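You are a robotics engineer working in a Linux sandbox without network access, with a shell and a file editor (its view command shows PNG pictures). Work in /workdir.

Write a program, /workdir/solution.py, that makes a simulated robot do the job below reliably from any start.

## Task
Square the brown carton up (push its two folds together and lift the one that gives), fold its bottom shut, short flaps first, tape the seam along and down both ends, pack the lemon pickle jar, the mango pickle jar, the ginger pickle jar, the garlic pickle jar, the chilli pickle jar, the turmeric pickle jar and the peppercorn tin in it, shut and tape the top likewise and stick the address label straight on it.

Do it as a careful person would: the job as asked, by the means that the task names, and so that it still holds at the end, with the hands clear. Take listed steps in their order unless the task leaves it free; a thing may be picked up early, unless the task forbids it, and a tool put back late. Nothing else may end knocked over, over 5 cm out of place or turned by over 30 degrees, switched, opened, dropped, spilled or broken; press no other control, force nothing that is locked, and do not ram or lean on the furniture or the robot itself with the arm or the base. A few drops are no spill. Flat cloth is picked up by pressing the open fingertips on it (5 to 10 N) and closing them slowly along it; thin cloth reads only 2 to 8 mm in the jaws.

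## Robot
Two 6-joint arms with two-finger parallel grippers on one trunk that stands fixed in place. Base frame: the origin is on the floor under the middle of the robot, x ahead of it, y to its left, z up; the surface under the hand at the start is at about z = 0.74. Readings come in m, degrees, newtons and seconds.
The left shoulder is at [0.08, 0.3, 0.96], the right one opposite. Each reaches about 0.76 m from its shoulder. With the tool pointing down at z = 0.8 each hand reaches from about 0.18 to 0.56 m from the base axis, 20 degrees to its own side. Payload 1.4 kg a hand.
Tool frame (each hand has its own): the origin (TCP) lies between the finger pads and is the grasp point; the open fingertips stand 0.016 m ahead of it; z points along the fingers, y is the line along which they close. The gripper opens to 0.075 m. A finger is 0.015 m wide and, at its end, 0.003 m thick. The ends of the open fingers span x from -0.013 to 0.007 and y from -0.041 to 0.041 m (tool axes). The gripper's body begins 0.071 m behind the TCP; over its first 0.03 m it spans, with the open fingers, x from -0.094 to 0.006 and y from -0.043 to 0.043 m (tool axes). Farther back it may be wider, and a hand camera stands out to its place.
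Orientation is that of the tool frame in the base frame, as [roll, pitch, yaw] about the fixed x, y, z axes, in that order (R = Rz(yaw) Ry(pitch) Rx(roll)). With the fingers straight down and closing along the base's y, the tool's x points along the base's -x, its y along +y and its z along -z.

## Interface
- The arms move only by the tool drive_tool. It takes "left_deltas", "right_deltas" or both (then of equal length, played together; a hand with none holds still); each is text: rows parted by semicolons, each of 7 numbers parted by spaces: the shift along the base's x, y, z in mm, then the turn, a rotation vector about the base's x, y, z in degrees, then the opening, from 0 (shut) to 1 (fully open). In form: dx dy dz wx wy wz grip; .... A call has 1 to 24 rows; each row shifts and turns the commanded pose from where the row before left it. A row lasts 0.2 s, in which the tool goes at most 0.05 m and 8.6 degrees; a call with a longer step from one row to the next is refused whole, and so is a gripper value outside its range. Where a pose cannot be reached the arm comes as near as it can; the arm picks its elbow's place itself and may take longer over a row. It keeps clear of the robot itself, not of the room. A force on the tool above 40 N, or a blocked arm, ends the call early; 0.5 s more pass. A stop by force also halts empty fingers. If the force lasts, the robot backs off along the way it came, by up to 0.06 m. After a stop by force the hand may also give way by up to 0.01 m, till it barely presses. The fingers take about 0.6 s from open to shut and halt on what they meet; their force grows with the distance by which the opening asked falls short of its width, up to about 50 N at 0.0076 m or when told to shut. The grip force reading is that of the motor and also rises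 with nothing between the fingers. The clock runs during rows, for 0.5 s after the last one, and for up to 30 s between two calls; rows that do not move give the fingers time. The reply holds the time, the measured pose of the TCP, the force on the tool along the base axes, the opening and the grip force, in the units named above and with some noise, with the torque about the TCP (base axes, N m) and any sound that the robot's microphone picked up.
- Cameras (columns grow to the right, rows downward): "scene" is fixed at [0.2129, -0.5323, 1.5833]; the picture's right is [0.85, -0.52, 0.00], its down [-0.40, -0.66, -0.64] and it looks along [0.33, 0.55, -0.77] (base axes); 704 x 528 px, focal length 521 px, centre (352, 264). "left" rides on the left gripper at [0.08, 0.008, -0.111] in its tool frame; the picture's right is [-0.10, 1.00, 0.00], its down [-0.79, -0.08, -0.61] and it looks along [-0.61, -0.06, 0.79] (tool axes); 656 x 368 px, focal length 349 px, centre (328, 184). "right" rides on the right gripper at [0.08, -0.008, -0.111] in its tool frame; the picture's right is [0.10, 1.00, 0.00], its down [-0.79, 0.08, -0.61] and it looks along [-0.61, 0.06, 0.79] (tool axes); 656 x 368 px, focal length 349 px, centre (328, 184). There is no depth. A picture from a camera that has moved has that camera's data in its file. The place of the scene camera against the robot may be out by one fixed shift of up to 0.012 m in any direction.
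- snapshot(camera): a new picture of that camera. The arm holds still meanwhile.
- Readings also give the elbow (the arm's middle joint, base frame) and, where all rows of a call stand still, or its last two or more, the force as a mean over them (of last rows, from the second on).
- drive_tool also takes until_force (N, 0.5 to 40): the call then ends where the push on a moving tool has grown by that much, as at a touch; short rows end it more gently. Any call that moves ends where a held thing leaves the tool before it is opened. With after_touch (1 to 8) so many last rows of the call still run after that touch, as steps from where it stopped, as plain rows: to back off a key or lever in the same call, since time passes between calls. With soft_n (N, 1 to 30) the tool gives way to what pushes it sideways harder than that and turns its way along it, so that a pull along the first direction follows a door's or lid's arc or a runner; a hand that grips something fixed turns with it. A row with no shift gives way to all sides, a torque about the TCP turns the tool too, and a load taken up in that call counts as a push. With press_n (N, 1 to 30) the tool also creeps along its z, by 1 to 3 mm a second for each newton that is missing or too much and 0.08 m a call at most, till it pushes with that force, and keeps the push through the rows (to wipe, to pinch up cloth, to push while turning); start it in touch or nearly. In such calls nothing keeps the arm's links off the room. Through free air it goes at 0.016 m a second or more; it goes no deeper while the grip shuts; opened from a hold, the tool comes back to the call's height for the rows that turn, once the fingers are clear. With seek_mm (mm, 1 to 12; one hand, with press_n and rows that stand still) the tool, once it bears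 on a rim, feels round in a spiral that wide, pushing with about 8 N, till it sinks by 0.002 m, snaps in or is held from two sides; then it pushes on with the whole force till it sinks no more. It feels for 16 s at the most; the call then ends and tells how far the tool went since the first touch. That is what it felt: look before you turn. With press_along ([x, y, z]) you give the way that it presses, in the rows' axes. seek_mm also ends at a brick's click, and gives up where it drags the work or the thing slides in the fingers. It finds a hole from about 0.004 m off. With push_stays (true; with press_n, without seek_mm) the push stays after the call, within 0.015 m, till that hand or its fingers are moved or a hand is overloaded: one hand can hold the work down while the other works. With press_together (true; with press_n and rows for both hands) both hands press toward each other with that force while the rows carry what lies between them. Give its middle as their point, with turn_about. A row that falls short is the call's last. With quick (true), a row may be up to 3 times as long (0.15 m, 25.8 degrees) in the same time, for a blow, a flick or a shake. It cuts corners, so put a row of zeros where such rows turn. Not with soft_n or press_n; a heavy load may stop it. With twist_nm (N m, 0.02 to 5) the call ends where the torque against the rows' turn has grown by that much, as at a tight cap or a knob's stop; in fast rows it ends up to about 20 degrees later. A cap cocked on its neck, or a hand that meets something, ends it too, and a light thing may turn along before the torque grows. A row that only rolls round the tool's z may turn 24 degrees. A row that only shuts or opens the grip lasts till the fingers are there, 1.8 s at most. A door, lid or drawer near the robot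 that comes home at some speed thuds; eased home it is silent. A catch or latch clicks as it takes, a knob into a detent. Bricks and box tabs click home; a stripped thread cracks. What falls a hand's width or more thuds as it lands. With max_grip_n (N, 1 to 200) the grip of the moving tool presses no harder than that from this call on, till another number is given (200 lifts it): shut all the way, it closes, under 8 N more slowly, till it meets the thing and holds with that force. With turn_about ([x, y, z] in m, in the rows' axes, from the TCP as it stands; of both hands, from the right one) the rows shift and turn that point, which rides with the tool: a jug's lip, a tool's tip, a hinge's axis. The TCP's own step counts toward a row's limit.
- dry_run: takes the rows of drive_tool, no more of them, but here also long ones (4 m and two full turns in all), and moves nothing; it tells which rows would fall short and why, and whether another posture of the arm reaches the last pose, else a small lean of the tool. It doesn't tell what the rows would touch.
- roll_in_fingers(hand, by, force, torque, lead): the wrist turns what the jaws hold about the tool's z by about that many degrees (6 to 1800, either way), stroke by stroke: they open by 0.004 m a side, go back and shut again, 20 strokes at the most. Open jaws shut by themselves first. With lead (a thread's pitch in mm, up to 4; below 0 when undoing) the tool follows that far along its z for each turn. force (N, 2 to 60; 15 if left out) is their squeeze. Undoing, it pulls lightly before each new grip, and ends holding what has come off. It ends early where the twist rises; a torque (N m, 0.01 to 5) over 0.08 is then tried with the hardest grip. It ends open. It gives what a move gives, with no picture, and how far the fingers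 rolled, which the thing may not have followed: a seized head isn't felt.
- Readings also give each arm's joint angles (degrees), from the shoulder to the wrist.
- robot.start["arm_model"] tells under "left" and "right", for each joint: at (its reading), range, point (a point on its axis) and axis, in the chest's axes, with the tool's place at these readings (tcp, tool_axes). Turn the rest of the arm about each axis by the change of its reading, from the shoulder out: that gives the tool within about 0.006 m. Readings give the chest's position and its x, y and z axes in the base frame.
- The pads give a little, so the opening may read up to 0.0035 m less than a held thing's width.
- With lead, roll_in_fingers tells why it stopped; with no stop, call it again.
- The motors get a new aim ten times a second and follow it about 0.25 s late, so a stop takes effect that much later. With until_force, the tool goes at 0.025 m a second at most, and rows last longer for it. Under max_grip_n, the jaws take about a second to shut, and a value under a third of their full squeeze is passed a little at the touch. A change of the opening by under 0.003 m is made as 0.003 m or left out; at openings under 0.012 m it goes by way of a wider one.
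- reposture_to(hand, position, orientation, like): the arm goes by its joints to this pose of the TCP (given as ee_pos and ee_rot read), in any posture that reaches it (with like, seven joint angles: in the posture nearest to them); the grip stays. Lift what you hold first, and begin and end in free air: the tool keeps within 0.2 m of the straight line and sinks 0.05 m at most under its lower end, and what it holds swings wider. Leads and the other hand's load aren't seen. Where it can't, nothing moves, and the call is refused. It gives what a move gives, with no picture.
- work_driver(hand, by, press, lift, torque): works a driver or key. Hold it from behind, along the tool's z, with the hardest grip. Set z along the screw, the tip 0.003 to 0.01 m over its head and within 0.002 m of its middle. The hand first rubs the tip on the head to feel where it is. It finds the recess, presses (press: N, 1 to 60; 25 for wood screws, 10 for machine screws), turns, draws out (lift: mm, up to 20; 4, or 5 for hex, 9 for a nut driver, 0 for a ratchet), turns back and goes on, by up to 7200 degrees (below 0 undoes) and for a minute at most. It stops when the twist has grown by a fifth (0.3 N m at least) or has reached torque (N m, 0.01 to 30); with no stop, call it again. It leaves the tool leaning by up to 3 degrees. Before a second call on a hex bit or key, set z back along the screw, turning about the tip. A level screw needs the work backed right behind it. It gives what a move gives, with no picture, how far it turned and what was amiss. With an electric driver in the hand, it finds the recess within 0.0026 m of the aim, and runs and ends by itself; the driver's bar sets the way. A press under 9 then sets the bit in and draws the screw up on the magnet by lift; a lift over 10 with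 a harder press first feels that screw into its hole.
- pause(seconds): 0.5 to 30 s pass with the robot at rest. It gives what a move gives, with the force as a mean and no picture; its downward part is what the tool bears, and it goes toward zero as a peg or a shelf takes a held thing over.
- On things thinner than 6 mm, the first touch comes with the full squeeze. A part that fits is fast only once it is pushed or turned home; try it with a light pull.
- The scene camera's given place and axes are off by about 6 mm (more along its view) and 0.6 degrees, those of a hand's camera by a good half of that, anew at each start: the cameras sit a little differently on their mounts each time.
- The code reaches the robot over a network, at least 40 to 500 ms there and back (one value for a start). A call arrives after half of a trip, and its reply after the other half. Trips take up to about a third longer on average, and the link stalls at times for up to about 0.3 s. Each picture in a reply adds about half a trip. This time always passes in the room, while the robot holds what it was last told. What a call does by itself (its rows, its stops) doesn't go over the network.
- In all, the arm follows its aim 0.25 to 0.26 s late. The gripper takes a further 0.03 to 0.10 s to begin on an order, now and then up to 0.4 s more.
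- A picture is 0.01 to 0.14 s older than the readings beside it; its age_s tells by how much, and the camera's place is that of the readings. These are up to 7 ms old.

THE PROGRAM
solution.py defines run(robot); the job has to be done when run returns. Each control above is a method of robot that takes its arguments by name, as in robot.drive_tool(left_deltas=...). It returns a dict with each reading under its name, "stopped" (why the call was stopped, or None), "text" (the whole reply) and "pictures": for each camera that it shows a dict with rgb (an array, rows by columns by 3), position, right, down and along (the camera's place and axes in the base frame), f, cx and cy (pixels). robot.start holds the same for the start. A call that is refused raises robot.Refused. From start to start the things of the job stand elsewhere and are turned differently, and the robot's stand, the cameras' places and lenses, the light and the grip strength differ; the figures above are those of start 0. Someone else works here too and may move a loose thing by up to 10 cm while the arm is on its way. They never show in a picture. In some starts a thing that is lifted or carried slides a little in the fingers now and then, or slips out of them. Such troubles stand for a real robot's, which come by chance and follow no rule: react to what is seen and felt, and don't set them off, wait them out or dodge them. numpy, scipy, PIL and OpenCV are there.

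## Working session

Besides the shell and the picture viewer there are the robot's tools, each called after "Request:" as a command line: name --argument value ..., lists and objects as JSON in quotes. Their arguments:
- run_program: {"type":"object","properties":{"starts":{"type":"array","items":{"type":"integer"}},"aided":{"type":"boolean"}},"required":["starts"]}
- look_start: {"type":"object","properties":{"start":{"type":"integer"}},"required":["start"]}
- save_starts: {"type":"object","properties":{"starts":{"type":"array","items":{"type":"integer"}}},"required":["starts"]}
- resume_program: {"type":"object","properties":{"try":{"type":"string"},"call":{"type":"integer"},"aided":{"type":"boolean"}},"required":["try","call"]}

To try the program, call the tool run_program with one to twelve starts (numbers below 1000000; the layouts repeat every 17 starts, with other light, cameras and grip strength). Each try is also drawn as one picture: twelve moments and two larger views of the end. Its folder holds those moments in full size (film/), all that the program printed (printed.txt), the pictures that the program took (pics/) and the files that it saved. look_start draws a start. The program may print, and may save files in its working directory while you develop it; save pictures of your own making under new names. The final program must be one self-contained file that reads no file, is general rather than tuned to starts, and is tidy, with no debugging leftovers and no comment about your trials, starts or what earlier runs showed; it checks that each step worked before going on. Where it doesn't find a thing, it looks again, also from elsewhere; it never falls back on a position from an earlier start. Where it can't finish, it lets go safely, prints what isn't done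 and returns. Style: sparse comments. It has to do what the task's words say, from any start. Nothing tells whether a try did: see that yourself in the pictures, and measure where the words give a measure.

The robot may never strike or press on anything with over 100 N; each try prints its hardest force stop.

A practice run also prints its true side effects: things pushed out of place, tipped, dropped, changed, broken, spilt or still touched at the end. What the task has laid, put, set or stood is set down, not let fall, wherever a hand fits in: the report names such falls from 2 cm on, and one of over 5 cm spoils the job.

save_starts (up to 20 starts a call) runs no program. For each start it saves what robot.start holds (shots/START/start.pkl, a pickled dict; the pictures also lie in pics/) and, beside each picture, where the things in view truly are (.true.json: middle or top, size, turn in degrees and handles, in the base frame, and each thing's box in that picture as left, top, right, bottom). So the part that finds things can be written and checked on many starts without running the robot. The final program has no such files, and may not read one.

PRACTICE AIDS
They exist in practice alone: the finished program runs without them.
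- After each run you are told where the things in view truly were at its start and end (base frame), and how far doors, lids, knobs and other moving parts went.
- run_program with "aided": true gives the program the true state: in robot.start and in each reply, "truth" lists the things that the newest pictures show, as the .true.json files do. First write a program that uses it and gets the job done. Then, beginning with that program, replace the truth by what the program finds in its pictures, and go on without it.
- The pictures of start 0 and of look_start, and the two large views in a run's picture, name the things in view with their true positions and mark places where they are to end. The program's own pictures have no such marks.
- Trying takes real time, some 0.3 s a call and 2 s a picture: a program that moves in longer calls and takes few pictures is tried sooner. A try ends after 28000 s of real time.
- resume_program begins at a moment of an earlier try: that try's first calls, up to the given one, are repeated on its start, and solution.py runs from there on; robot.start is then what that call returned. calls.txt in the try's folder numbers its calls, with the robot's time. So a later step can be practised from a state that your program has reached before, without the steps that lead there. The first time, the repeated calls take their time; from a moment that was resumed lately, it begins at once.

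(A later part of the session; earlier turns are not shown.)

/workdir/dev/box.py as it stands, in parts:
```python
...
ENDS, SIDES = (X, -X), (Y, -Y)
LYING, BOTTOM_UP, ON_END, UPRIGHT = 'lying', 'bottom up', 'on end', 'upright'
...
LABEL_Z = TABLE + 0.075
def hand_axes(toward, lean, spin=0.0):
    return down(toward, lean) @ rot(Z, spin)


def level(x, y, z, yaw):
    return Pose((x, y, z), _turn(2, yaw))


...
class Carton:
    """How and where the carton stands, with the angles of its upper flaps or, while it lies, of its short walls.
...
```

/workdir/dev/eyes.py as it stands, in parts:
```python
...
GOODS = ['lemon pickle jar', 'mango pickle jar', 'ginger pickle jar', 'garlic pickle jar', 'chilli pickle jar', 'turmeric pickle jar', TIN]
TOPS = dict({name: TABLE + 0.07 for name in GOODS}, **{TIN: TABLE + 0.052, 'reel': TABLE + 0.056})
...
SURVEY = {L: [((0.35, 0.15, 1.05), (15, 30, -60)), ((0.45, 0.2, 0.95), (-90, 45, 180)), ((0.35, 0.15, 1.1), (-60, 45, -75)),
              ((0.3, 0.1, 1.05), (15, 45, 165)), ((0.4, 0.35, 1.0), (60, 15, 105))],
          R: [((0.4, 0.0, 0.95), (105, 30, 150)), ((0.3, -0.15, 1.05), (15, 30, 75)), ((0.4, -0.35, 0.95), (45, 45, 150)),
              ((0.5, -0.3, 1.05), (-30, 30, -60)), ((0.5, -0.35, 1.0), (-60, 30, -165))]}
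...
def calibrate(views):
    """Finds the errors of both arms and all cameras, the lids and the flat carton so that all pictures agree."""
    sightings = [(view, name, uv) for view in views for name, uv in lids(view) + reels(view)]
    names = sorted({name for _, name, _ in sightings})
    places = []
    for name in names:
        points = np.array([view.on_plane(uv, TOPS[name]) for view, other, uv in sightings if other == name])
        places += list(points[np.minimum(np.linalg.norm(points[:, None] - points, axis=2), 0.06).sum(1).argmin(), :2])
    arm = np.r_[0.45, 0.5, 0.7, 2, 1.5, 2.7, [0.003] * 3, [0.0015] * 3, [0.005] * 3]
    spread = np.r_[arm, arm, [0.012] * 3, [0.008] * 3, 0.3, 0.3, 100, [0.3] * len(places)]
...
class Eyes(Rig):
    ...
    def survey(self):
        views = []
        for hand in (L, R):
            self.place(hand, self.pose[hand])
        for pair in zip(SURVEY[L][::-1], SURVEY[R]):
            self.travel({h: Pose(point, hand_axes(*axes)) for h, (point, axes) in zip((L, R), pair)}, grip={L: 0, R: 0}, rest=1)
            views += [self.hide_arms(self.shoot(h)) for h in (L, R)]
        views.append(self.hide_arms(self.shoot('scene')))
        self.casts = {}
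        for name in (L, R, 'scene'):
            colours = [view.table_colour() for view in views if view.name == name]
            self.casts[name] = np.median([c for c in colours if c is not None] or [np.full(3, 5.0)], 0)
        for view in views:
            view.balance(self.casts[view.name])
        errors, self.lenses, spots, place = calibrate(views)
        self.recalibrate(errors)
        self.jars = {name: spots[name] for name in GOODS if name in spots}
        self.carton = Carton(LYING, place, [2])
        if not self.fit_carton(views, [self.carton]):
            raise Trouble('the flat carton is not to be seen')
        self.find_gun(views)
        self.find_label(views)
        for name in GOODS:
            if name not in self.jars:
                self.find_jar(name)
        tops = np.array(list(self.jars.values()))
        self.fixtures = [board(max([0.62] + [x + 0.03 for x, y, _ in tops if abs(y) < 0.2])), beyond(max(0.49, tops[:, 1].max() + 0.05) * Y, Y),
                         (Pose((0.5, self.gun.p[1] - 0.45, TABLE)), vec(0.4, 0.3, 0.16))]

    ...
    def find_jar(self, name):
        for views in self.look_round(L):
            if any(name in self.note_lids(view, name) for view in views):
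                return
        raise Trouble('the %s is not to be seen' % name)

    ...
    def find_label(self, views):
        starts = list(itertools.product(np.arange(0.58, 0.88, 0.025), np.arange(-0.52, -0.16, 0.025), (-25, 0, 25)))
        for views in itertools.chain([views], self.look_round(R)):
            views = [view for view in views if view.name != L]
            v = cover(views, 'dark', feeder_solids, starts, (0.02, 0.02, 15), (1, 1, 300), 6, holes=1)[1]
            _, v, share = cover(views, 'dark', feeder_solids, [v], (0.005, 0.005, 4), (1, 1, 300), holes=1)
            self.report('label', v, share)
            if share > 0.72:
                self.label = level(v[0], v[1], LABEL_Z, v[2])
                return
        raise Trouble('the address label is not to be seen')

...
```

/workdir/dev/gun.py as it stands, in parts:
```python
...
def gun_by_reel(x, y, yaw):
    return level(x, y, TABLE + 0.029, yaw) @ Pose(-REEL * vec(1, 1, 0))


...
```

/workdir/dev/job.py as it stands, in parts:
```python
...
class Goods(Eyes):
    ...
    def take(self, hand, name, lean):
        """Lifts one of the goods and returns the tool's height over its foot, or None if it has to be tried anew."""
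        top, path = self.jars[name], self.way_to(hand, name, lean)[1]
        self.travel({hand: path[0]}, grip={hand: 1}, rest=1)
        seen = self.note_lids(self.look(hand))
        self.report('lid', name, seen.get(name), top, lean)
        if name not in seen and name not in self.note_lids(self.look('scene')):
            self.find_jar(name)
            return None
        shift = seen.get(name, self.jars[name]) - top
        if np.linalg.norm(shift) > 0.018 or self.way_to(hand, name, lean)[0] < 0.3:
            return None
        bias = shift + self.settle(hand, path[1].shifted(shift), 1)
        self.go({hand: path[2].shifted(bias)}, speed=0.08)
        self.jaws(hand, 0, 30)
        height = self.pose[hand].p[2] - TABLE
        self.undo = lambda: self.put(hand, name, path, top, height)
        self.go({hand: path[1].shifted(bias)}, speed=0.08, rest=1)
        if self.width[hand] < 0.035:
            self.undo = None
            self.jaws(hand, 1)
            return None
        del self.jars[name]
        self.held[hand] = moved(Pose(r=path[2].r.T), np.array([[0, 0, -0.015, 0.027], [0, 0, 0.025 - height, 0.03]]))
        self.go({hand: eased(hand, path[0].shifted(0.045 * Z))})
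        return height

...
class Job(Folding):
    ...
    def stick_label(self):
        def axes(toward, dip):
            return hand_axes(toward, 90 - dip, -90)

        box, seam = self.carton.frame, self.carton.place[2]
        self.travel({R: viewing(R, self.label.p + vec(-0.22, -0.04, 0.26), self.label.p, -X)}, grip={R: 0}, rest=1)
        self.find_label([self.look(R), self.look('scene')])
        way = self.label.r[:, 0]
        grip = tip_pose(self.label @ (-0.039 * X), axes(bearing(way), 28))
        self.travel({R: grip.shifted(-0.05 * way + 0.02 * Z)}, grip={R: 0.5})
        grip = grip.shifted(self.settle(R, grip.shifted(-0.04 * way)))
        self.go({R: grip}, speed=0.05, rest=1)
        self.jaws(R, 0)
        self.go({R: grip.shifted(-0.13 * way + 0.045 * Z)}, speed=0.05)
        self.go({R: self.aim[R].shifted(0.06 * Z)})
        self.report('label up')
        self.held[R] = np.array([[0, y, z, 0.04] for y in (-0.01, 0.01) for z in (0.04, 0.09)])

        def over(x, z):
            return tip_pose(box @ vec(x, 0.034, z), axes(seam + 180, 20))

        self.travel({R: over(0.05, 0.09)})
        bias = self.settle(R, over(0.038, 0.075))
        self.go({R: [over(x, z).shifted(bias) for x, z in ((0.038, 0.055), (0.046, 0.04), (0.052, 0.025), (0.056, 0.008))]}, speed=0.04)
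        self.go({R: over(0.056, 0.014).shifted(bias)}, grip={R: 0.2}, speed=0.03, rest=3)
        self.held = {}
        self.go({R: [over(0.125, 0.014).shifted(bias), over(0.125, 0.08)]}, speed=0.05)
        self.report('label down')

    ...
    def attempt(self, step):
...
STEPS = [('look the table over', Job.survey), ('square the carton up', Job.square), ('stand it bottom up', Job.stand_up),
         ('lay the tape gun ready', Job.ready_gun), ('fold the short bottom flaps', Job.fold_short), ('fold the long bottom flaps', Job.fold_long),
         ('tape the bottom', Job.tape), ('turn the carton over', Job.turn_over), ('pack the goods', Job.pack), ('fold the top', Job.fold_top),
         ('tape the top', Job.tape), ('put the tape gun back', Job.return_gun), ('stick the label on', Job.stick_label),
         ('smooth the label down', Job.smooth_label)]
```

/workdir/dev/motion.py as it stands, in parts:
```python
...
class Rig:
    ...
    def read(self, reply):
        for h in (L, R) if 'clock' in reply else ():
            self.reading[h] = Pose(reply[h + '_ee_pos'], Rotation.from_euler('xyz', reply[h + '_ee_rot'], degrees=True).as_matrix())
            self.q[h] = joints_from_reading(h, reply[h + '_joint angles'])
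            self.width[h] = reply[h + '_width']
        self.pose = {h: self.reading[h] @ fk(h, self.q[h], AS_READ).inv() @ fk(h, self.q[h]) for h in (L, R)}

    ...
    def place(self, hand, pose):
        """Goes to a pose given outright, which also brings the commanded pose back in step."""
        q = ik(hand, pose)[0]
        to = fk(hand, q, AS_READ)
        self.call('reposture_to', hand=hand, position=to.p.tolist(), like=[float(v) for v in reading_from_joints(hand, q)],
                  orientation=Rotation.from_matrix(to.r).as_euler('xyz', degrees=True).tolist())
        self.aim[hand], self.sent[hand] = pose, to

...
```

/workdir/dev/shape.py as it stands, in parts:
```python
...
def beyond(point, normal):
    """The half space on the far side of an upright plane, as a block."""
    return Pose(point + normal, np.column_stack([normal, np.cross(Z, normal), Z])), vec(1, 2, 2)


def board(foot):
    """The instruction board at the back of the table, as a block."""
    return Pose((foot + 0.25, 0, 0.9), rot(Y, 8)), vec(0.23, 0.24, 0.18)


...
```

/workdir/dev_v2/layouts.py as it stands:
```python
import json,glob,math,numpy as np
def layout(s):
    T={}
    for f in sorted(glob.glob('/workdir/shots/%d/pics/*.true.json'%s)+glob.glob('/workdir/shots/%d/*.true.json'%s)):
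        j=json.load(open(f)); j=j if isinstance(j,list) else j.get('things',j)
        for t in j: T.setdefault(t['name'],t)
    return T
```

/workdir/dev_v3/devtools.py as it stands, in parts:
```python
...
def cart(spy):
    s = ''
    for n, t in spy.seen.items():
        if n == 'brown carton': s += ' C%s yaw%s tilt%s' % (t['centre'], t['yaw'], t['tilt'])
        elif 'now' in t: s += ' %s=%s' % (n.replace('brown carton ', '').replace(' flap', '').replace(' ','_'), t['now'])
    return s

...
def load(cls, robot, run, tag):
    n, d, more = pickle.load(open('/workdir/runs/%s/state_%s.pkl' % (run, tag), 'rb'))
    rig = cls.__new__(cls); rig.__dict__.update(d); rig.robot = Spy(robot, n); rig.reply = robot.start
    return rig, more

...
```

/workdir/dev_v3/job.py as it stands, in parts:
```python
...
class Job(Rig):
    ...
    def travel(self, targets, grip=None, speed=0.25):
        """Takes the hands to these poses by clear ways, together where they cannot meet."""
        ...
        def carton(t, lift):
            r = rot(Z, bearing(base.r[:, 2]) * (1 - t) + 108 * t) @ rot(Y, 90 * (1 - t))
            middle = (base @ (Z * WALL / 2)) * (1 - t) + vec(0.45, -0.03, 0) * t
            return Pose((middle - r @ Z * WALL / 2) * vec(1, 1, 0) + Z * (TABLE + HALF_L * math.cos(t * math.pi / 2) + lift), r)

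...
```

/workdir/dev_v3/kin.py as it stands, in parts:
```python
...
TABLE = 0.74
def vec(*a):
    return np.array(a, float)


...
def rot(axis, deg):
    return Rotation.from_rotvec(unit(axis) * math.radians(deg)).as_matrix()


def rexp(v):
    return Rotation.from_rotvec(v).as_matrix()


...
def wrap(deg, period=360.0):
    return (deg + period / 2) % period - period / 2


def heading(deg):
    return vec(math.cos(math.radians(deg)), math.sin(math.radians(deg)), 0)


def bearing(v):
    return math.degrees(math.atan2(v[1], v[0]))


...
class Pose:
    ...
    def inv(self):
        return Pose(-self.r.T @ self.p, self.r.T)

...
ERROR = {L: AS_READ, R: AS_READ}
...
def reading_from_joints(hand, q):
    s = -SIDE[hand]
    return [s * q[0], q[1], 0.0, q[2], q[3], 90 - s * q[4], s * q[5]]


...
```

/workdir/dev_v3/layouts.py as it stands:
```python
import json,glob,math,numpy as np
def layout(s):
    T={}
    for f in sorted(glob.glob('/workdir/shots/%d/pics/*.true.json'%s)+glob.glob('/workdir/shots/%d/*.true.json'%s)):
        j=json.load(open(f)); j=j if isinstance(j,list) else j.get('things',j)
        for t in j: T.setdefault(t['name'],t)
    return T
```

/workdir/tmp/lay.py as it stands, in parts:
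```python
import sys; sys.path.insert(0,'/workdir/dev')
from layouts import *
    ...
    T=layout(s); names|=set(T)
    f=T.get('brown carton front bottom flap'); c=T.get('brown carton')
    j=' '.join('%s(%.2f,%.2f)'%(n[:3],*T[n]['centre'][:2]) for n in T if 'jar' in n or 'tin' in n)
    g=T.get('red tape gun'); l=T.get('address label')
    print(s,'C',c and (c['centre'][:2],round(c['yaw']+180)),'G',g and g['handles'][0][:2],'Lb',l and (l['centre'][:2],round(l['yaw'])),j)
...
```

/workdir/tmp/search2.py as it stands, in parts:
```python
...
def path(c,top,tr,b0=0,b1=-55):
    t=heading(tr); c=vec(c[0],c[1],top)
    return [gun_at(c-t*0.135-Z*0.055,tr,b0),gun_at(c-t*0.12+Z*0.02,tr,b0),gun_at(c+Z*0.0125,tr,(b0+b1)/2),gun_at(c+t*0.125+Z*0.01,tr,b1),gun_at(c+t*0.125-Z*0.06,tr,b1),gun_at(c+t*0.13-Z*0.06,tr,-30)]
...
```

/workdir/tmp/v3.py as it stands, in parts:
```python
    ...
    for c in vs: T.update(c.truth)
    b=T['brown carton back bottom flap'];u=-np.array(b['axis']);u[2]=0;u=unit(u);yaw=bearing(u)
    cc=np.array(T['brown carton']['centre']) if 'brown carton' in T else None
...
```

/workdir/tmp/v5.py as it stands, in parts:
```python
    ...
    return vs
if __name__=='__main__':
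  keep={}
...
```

```bash
cd /workdir; cat > tmp/fake.py <<'E'
import sys,pickle,time,traceback; sys.path.insert(0,'/workdir/dev')
from job import *
from layouts import layout
np.set_printoptions(precision=3,suppress=True,linewidth=170)
GUN={0:(.34,-.387),1:(.29,-.437),2:(.34,-.487),5:(.34,-.387),6:(.34,-.387),11:(.34,-.437),13:(.39,-.337),14:(.34,-.387),16:(.39,-.387),4:(.39,-.437),7:(.29,-.437),12:(.39,-.437),10:(.39,-.437),15:(.39,-.337),3:(.34,-.337)}
class Fake:
    class Refused(Exception): pass
    def __init__(s,start):
        st=pickle.load(open('/workdir/shots/%d/start.pkl'%start,'rb')); s.clock=0; s.low=99
        s.p={h:Pose(st[h+'_ee_pos'],Rotation.from_euler('xyz',st[h+'_ee_rot'],degrees=True).as_matrix()) for h in (L,R)}; s.w={L:.075,R:.075}; s.obj={L:0,R:0}; s.start=s.reply()
    def reply(s):
        d={'clock':s.clock,'stopped':None}
        for h in (L,R):
            d[h+'_ee_pos']=s.p[h].p; d[h+'_ee_rot']=Rotation.from_matrix(s.p[h].r).as_euler('xyz',degrees=True); d[h+'_joint angles']=reading_from_joints(h,ik(h,s.p[h])[0]); d[h+'_width']=max(s.w[h],s.obj[h])
        return d
    def drive_tool(s,**a):
        rows={h:[np.array(r.split(),float) for r in a[h+'_deltas'].split(';')] for h in (L,R) if h+'_deltas' in a}
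        for i in range(len(next(iter(rows.values())))):
            for h in rows:
                r=rows[h][i]; s.p[h]=Pose(s.p[h].p+r[:3]/1000,rexp(np.radians(r[3:6]))@s.p[h].r); s.w[h]=r[6]*.075; s.low=min(s.low,ik(h,s.p[h])[1])
            s.clock+=.2
        s.clock+=.8
        return s.reply()
    def reposture_to(s,**a): return s.reply()
class Sim(Job):
    def __init__(s,start):
        super().__init__(Fake(start)); s.T=layout(start); s.n=start; s.moves=[]
    def survey(s):
        for pair in zip(SURVEY[L][::-1], SURVEY[R]):
            s.travel({h: Pose(point, hand_axes(*axes)) for h, (point, axes) in zip((L, R), pair)}, grip={L: 0, R: 0}, rest=1)
        T=s.T; c=T.get('brown carton') or {'centre':[.43,-.02],'yaw':-85}
        s.carton=Carton(LYING,(*c['centre'][:2],c['yaw']+180),[2]); s.guesses=[s.carton]
        s.jars={n:vec(*T[n]['centre'][:2],TOPS[n]) for n in GOODS}; l=T['address label']
        s.label=level(*l['centre'][:2],LABEL_Z,l['yaw']+90); s.gun=level(*GUN.get(s.n,(.34,-.387)),.769,0); s.fence()
    def look(s,name): return None
    def note_lids(s,view,lost=None): return dict(s.jars)
    def find_gun(s,views,guess=None): pass
    def find_label(s,views): pass
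    def fit_carton(s,views,guesses): s.guesses=[s.carton]; return True
    def report(s,*a): pass
    def take(s,hand,name,lean):
        s.robot.obj[hand]=.045; s.moves.append('%s%s%d'%(hand[0].upper()*(hand==R),name[:2],lean)); return super().take(hand,name,lean)
    def jaws(s,h,g,force=200):
        if g: s.robot.obj[h]=0
        elif force==200: s.robot.obj[h]=.021 if h==R else .003
        super().jaws(h,g,force)
    def stand_up(s): s.robot.obj[L]=.003; super().stand_up()
    def roll_tape(s): super().roll_tape(); s.heard='snap'
    def push_over(s,flaps,**k):
        try: super().push_over(flaps,**k)
        except Trouble as e:
            if 'give' not in str(e): raise
def go(n):
    s=Sim(n); t=time.time(); out=[]
    for what,step in STEPS:
        s.robot.low=99
        try: getattr(s,step.__name__)()
        except Trouble as e:
            tb=[f for f in traceback.extract_tb(e.__traceback__) if 'job.py' in f.filename]
            out.append('FAIL %s: %s %s'%(what,e,[f.lineno for f in tb])); break
        if s.robot.low<2: out.append('%s %.0f'%(step.__name__,s.robot.low))
    return '%d cpu %.0f robot %.0f %s | %s'%(n,time.time()-t,s.robot.clock,' '.join(s.moves),'; '.join(out))
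if __name__=='__main__':
    from multiprocessing import Pool
    with Pool(2) as p:
        for r in p.imap(go,[int(a) for a in sys.argv[1:]] or range(17)): print(r,flush=True)
E
cd dev; python - <<'E'
s=open('eyes.py').read()
s=s.replace('''                self.find_jar(name)
        tops = np.array''','''                self.find_jar(name)
        self.fence()

    def fence(self):
        """Bounds the board, the side wall and the things beyond the tape gun by what was seen before them."""
        tops = np.array''')
open('eyes.py','w').write(s)
E
cd ..; export OMP_NUM_THREADS=1 OPENBLAS_NUM_THREADS=1; timeout 550 python tmp/fake.py
```

```text
0 cpu 6 robot 791 ch36 le0 le35 ma46 ma0 gi46 gi0 ga0 ch0 tu0 pe0 | 
1 cpu 8 robot 812 pe36 ch36 le0 gi0 le35 ma0 gi0 ga0 ch0 tu36 tu0 pe0 | 
2 cpu 6 robot 801 pe0 gi0 ch0 le0 le35 ma0 gi0 ga0 ch0 tu0 pe0 | 
3 cpu 8 robot 838 le54 gi0 ma0 le46 le35 ma0 gi0 ga0 ch26 ch0 tu0 pe36 pe0 | 
4 cpu 6 robot 777 ch0 gi0 ma0 le35 ma0 gi0 ga0 ch0 tu0 pe0 | 
5 cpu 6 robot 807 ch0 le0 ma0 le35 ma0 gi0 ga36 ga0 ch0 tu0 pe36 pe0 | 
6 cpu 4 robot 535 tu36 ch0 ma0 le35 ma0 gi26 gi0 ga0 ch0 tu0 | FAIL pack the goods: there is no room to take the peppercorn tin [396, 109, 104, 81]
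7 cpu 8 robot 826 pe36 ch36 tu0 le0 ga0 ma0 le35 ma0 gi0 ga0 ch0 tu0 pe0 | 
8 cpu 8 robot 787 gi36 ga0 ma0 ch0 le35 ma0 gi0 ga0 ch0 tu0 pe0 | 
9 cpu 9 robot 852 ch46 ma26 gi0 tu0 le0 Rpe36 pe14 le35 ma0 gi0 ga0 ch0 tu0 pe0 | 
10 cpu 5 robot 532 tu36 le0 ga0 le35 ma0 gi0 ga0 ch36 ch0 tu0 | FAIL pack the goods: there is no room to take the peppercorn tin [396, 109, 104, 81]
11 cpu 8 robot 830 ch46 ga26 pe0 le0 le35 ma0 gi0 ga0 ch46 ch0 tu36 tu0 pe0 | 
12 cpu 6 robot 831 tu46 ga26 pe0 le0 le35 ma0 gi0 ga0 ch26 ch0 tu46 tu0 pe0 | 
13 cpu 7 robot 852 ch36 gi0 le0 le35 ma36 ma0 gi0 ga26 ga0 ch0 tu36 tu0 pe46 pe0 | 
14 cpu 9 robot 811 pe36 le0 gi0 tu0 le35 ma0 gi0 ga14 ga0 ch0 tu0 pe0 | 
15 cpu 5 robot 810 pe46 gi0 le0 le35 ma0 gi0 ga0 ch46 ch0 tu26 tu0 pe0 | 
16 cpu 8 robot 845 ch0 tu0 Rpe46 pe0 le35 ma36 ma0 gi46 gi0 ga0 ch0 tu0 pe0 | 
```

```bash
cd /workdir/dev; python - <<'E'
s=open('shape.py').read()
s=s.replace('''def board(foot):
    """The instruction board at the back of the table, as a block."""
    return Pose((foot + 0.25, 0, 0.9), rot(Y, 8)), vec(0.23, 0.24, 0.18)''','''def board(front, left=0.24):
    """The instruction board at the back of the table, as a block."""
    return Pose((front + 0.25, (left - 0.24) / 2, 0.9), rot(Y, 8)), vec(0.23, (left + 0.24) / 2, 0.18)''')
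open('shape.py','w').write(s)
s=open('eyes.py').read()
a=s.index("        tops = np.array(list(self.jars.values()))"); b=s.index("    def note_lids")
s=s[:a]+'''        tops = list(self.jars.values())
        front = max([0.62] + [x + 0.04 for x, y, _ in tops if y < 0.2])
        left = min([0.24] + [y - 0.07 for x, y, _ in tops if y >= 0.2 and x + 0.04 > front])
        self.fixtures = [board(front, left), beyond(max([0.49] + [y + 0.06 for _, y, _ in tops]) * Y, Y),
                         (Pose((0.5, self.gun.p[1] - 0.45, TABLE)), vec(0.4, 0.3, 0.16))]

'''+s[b:]
open('eyes.py','w').write(s)
E
cd ..; export OMP_NUM_THREADS=1 OPENBLAS_NUM_THREADS=1; timeout 550 python tmp/fake.py 6 10 3 13
cat > dev/devtools.py <<'E'
import pickle, os, time, sys, traceback
import numpy as np
from job import *
import kin
np.set_printoptions(precision=3, suppress=True, linewidth=200)

class Spy:
    def __init__(self, robot, n=0):
        self._r = robot; self.n = n; self.start = robot.start; self.Refused = robot.Refused; self.truth = {}; self.when = {}
        self.log = open('log.pkl', 'ab'); self.clock = robot.start.get('clock', 0); self.pic = 0
        self._t(robot.start)
    def _t(self, r):
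        self.seen = {t['name']: t for t in r.get('truth', [])}
        self.truth.update(self.seen); self.when.update({n: self.n for n in self.seen}); self.clock = r.get('clock', self.clock)
    def __getattr__(self, name):
        def f(**a):
            r = getattr(self._r, name)(**a)
            self.n += 1
            self._t(r)
            rr = {k: v for k, v in r.items() if k != 'pictures'}
            pickle.dump((self.n, name, a, rr), self.log); self.log.flush()
            extra = {k: v for k, v in r.items() if 'reach' in k or k == 'heard' and v.replace('rip', '').strip(', ')}
            if extra: note('  [%d] %s' % (self.n, str(extra)[:200]))
            return r
        return f
    def fresh(self, back=3): return {n: t for n, t in self.truth.items() if self.when[n] > self.n - back}

def note(*a):
    with open('notes.txt', 'a') as f: print(*a, file=f)

_PIV = {'front bottom': (0, -0.078, -0.048), 'back bottom': (0, 0.078, -0.048), 'left bottom': (0.108, 0, -0.044), 'right bottom': (-0.108, 0, -0.044),
        'front top': (0, -0.078, 0.048), 'back top': (0, 0.078, 0.048), 'left top': (0.108, 0, 0.044), 'right top': (-0.108, 0, 0.044)}

def true_box(seen):
    ab = [(p, seen['brown carton %s flap' % k]['pivot']) for k, p in _PIV.items() if 'brown carton %s flap' % k in seen]
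    if len(ab) < 3: return None
    a, b = map(np.array, zip(*ab))
    r = Rotation.align_vectors(b - b.mean(0), a - a.mean(0))[0].as_matrix()
    return Pose(b.mean(0) - r @ a.mean(0), r)

def true_carton(seen, stance):
    """place and angles in the program's terms"""
    if stance == LYING:
        w = [t['now'] if 'back' not in n else 180 - t['now'] for n, t in seen.items() if 'wall' in n and 'now' in t][:1]; c = seen.get('brown carton')
        return np.r_[c['centre'][:2], c['yaw'] + 180, w] if c and w else None
    f = true_box(seen)
    if f is None: return None
    end = 'bottom' if stance == BOTTOM_UP else 'top'; rim = f @ vec(0, 0, -0.048 if end == 'bottom' else 0.048)
    u = f.r[:, 2] if stance == ON_END else f.r[:, 0] * np.sign(f.r[:, 0] @ heading(130))
    fr = Carton(stance, (*rim[:2], bearing(u))).frame; ang = []
    for out in ENDS + SIDES:
        c = [t['now'] for n, t in seen.items() if end + ' flap' in n and np.linalg.norm(fr @ (out * vec(.108, .078, 0)) - t['pivot']) < 0.04]
        ang.append(c[0] if c else np.nan)
    return np.r_[rim[:2], bearing(u), ang]

def mm(v): return np.round(np.asarray(v) * 1000).astype(int).tolist()

class Dev(Job):
    looks = True
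    def shoot(self, name):
        view = super().shoot(name); view.n = self.robot.n; return view
    def state(self):
        return {k: v for k, v in self.__dict__.items() if k not in ('robot', 'undo')}
    def keep(self, tag):
        pickle.dump((self.robot.n, self.state(), dict(kin.ERROR)), open('state_%s.pkl' % tag, 'wb'))
    def fit_carton(self, views, guesses):
        pickle.dump(([v.n for v in views], [v.pose for v in views], [np.packbits(v.usable > .5) for v in views], [(g.stance, g.place, g.angles) for g in guesses], self.casts, self.jars, self.gun, self.robot.fresh(len(views) + 6 * (len(views) > 6))), open('fits.pkl', 'ab'))
        self.nviews = len(views); return super().fit_carton(views, guesses)
    def report(self, what, *a):
        s = self.robot; T = s.fresh(); out = ''
        if what == 'carton':
            v, share, stance = a; t = true_carton(s.fresh(self.nviews + 6 * (self.nviews > 6)), stance)
            out = '%s %s %s share %.2f' % (stance, mm(v[:2]), np.round(v[2:]), share) + ('' if t is None else ' ERR %s %.1f true %s' % (mm(v[:2] - t[:2]), v[2] - t[2], np.round(t[3:])))
        elif what == 'gun':
            g = gun_by_reel(*a[0]); t = s.truth.get('red tape gun'); out = '%s %.0f share %.2f' % (mm(g.p[:2]), a[0][2], a[1]) + (' ERR %s %.1f' % (mm((g.p - t['handles'][0])[:2]), a[0][2] - t['yaw']) if t else '')
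        elif what == 'label':
            t = s.truth.get('address label'); out = '%s %.0f share %.2f' % (mm(a[0][:2]), a[0][2], a[1]) + (' ERR %s %.1f' % (mm(a[0][:2] - t['centre'][:2]), a[0][2] - t['yaw'] - 90) if t else '')
        elif what == 'lid':
            name, seen, top, lean = a; t = s.truth.get(name); out = '%s lean %d' % (name[:6], lean) + (' was %s now %s' % (mm((top - t['centre'])[:2]), None if seen is None else mm((seen - t['centre'])[:2])) if t else ' seen %s' % (seen is not None))
        elif what == 'roll': out = '%s %s' % (mm(a[:2]), mm(a[2]))
        else:
            out = ' '.join(str(np.round(x, 4) if isinstance(x, (float, np.ndarray)) else x) for x in a)
            if self.looks and what in ('arc', 'pressed', 'hold', 'gun up', 'view', 'label up', 'label down'):
                for c in {'gun up': (L, R), 'view': (L, 'scene'), 'label up': (R, 'scene'), 'label down': (R, 'scene')}.get(what, ('scene',)): self.shoot(c)
                T = s.fresh(); t = true_carton(T, self.carton.stance)
                if t is not None: out += ' moved %s %s' % (mm(t[:2] - self.carton.place[:2]), np.round(t[3:]))
                t = T.get('address label')
                if t and 'label' in what: out += ' label %s yaw %.0f tilt %s' % (mm(self.carton.frame.inv() @ vec(*t['centre'])), wrap(t['yaw'] - 90 - self.carton.place[2], 180), t['tilt'])
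        note('#%d %s %s' % (s.n, what, out))

def play(robot, last=99, first=0, source=None):
    if source:
        n, d, err = pickle.load(open('/workdir/runs/%s/state_%d.pkl' % (source, first), 'rb'))
        g = Dev.__new__(Dev); g.__dict__.update(d); g.robot = Spy(robot, n); kin.ERROR.update(err)
    else: g = Dev(Spy(robot))
    for k, (what, step) in list(enumerate(STEPS))[first:last + 1]:
        g.keep(k); note('== %d %s: call %d t %.0f' % (k, what, g.robot.n, g.robot.clock))
        def logged(job):
            try: step(job)
            except Exception as e:
                note('!! #%d %s %s' % (g.robot.n, str(e)[:200], [f.lineno for f in traceback.extract_tb(e.__traceback__) if 'job.py' in f.filename])); raise
        if not g.attempt(logged): print('GAVE UP at', what); return g
    g.keep(k + 1); note('== end: call %d t %.0f' % (g.robot.n, g.robot.clock)); print('done to', what)
    return g
E
cat > solution.py <<'E'
import sys; sys.path.insert(0,'/workdir/dev')
from devtools import *
def run(robot):
    play(robot,3)
E
```

```text
6 cpu 8 robot 811 tu26 ch0 ma0 le35 ma0 gi26 gi0 ga0 ch0 tu0 pe36 pe0 | 
10 cpu 8 robot 813 tu26 le0 ga0 le35 ma0 gi0 ga0 ch26 ch0 tu0 pe46 pe0 | 
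3 cpu 7 robot 838 le54 gi0 ma0 le46 le35 ma0 gi0 ga0 ch26 ch0 tu0 pe36 pe0 | 
13 cpu 9 robot 852 ch36 gi0 le0 le35 ma36 ma0 gi0 ga26 ga0 ch0 tu36 tu0 pe46 pe0 | 
```

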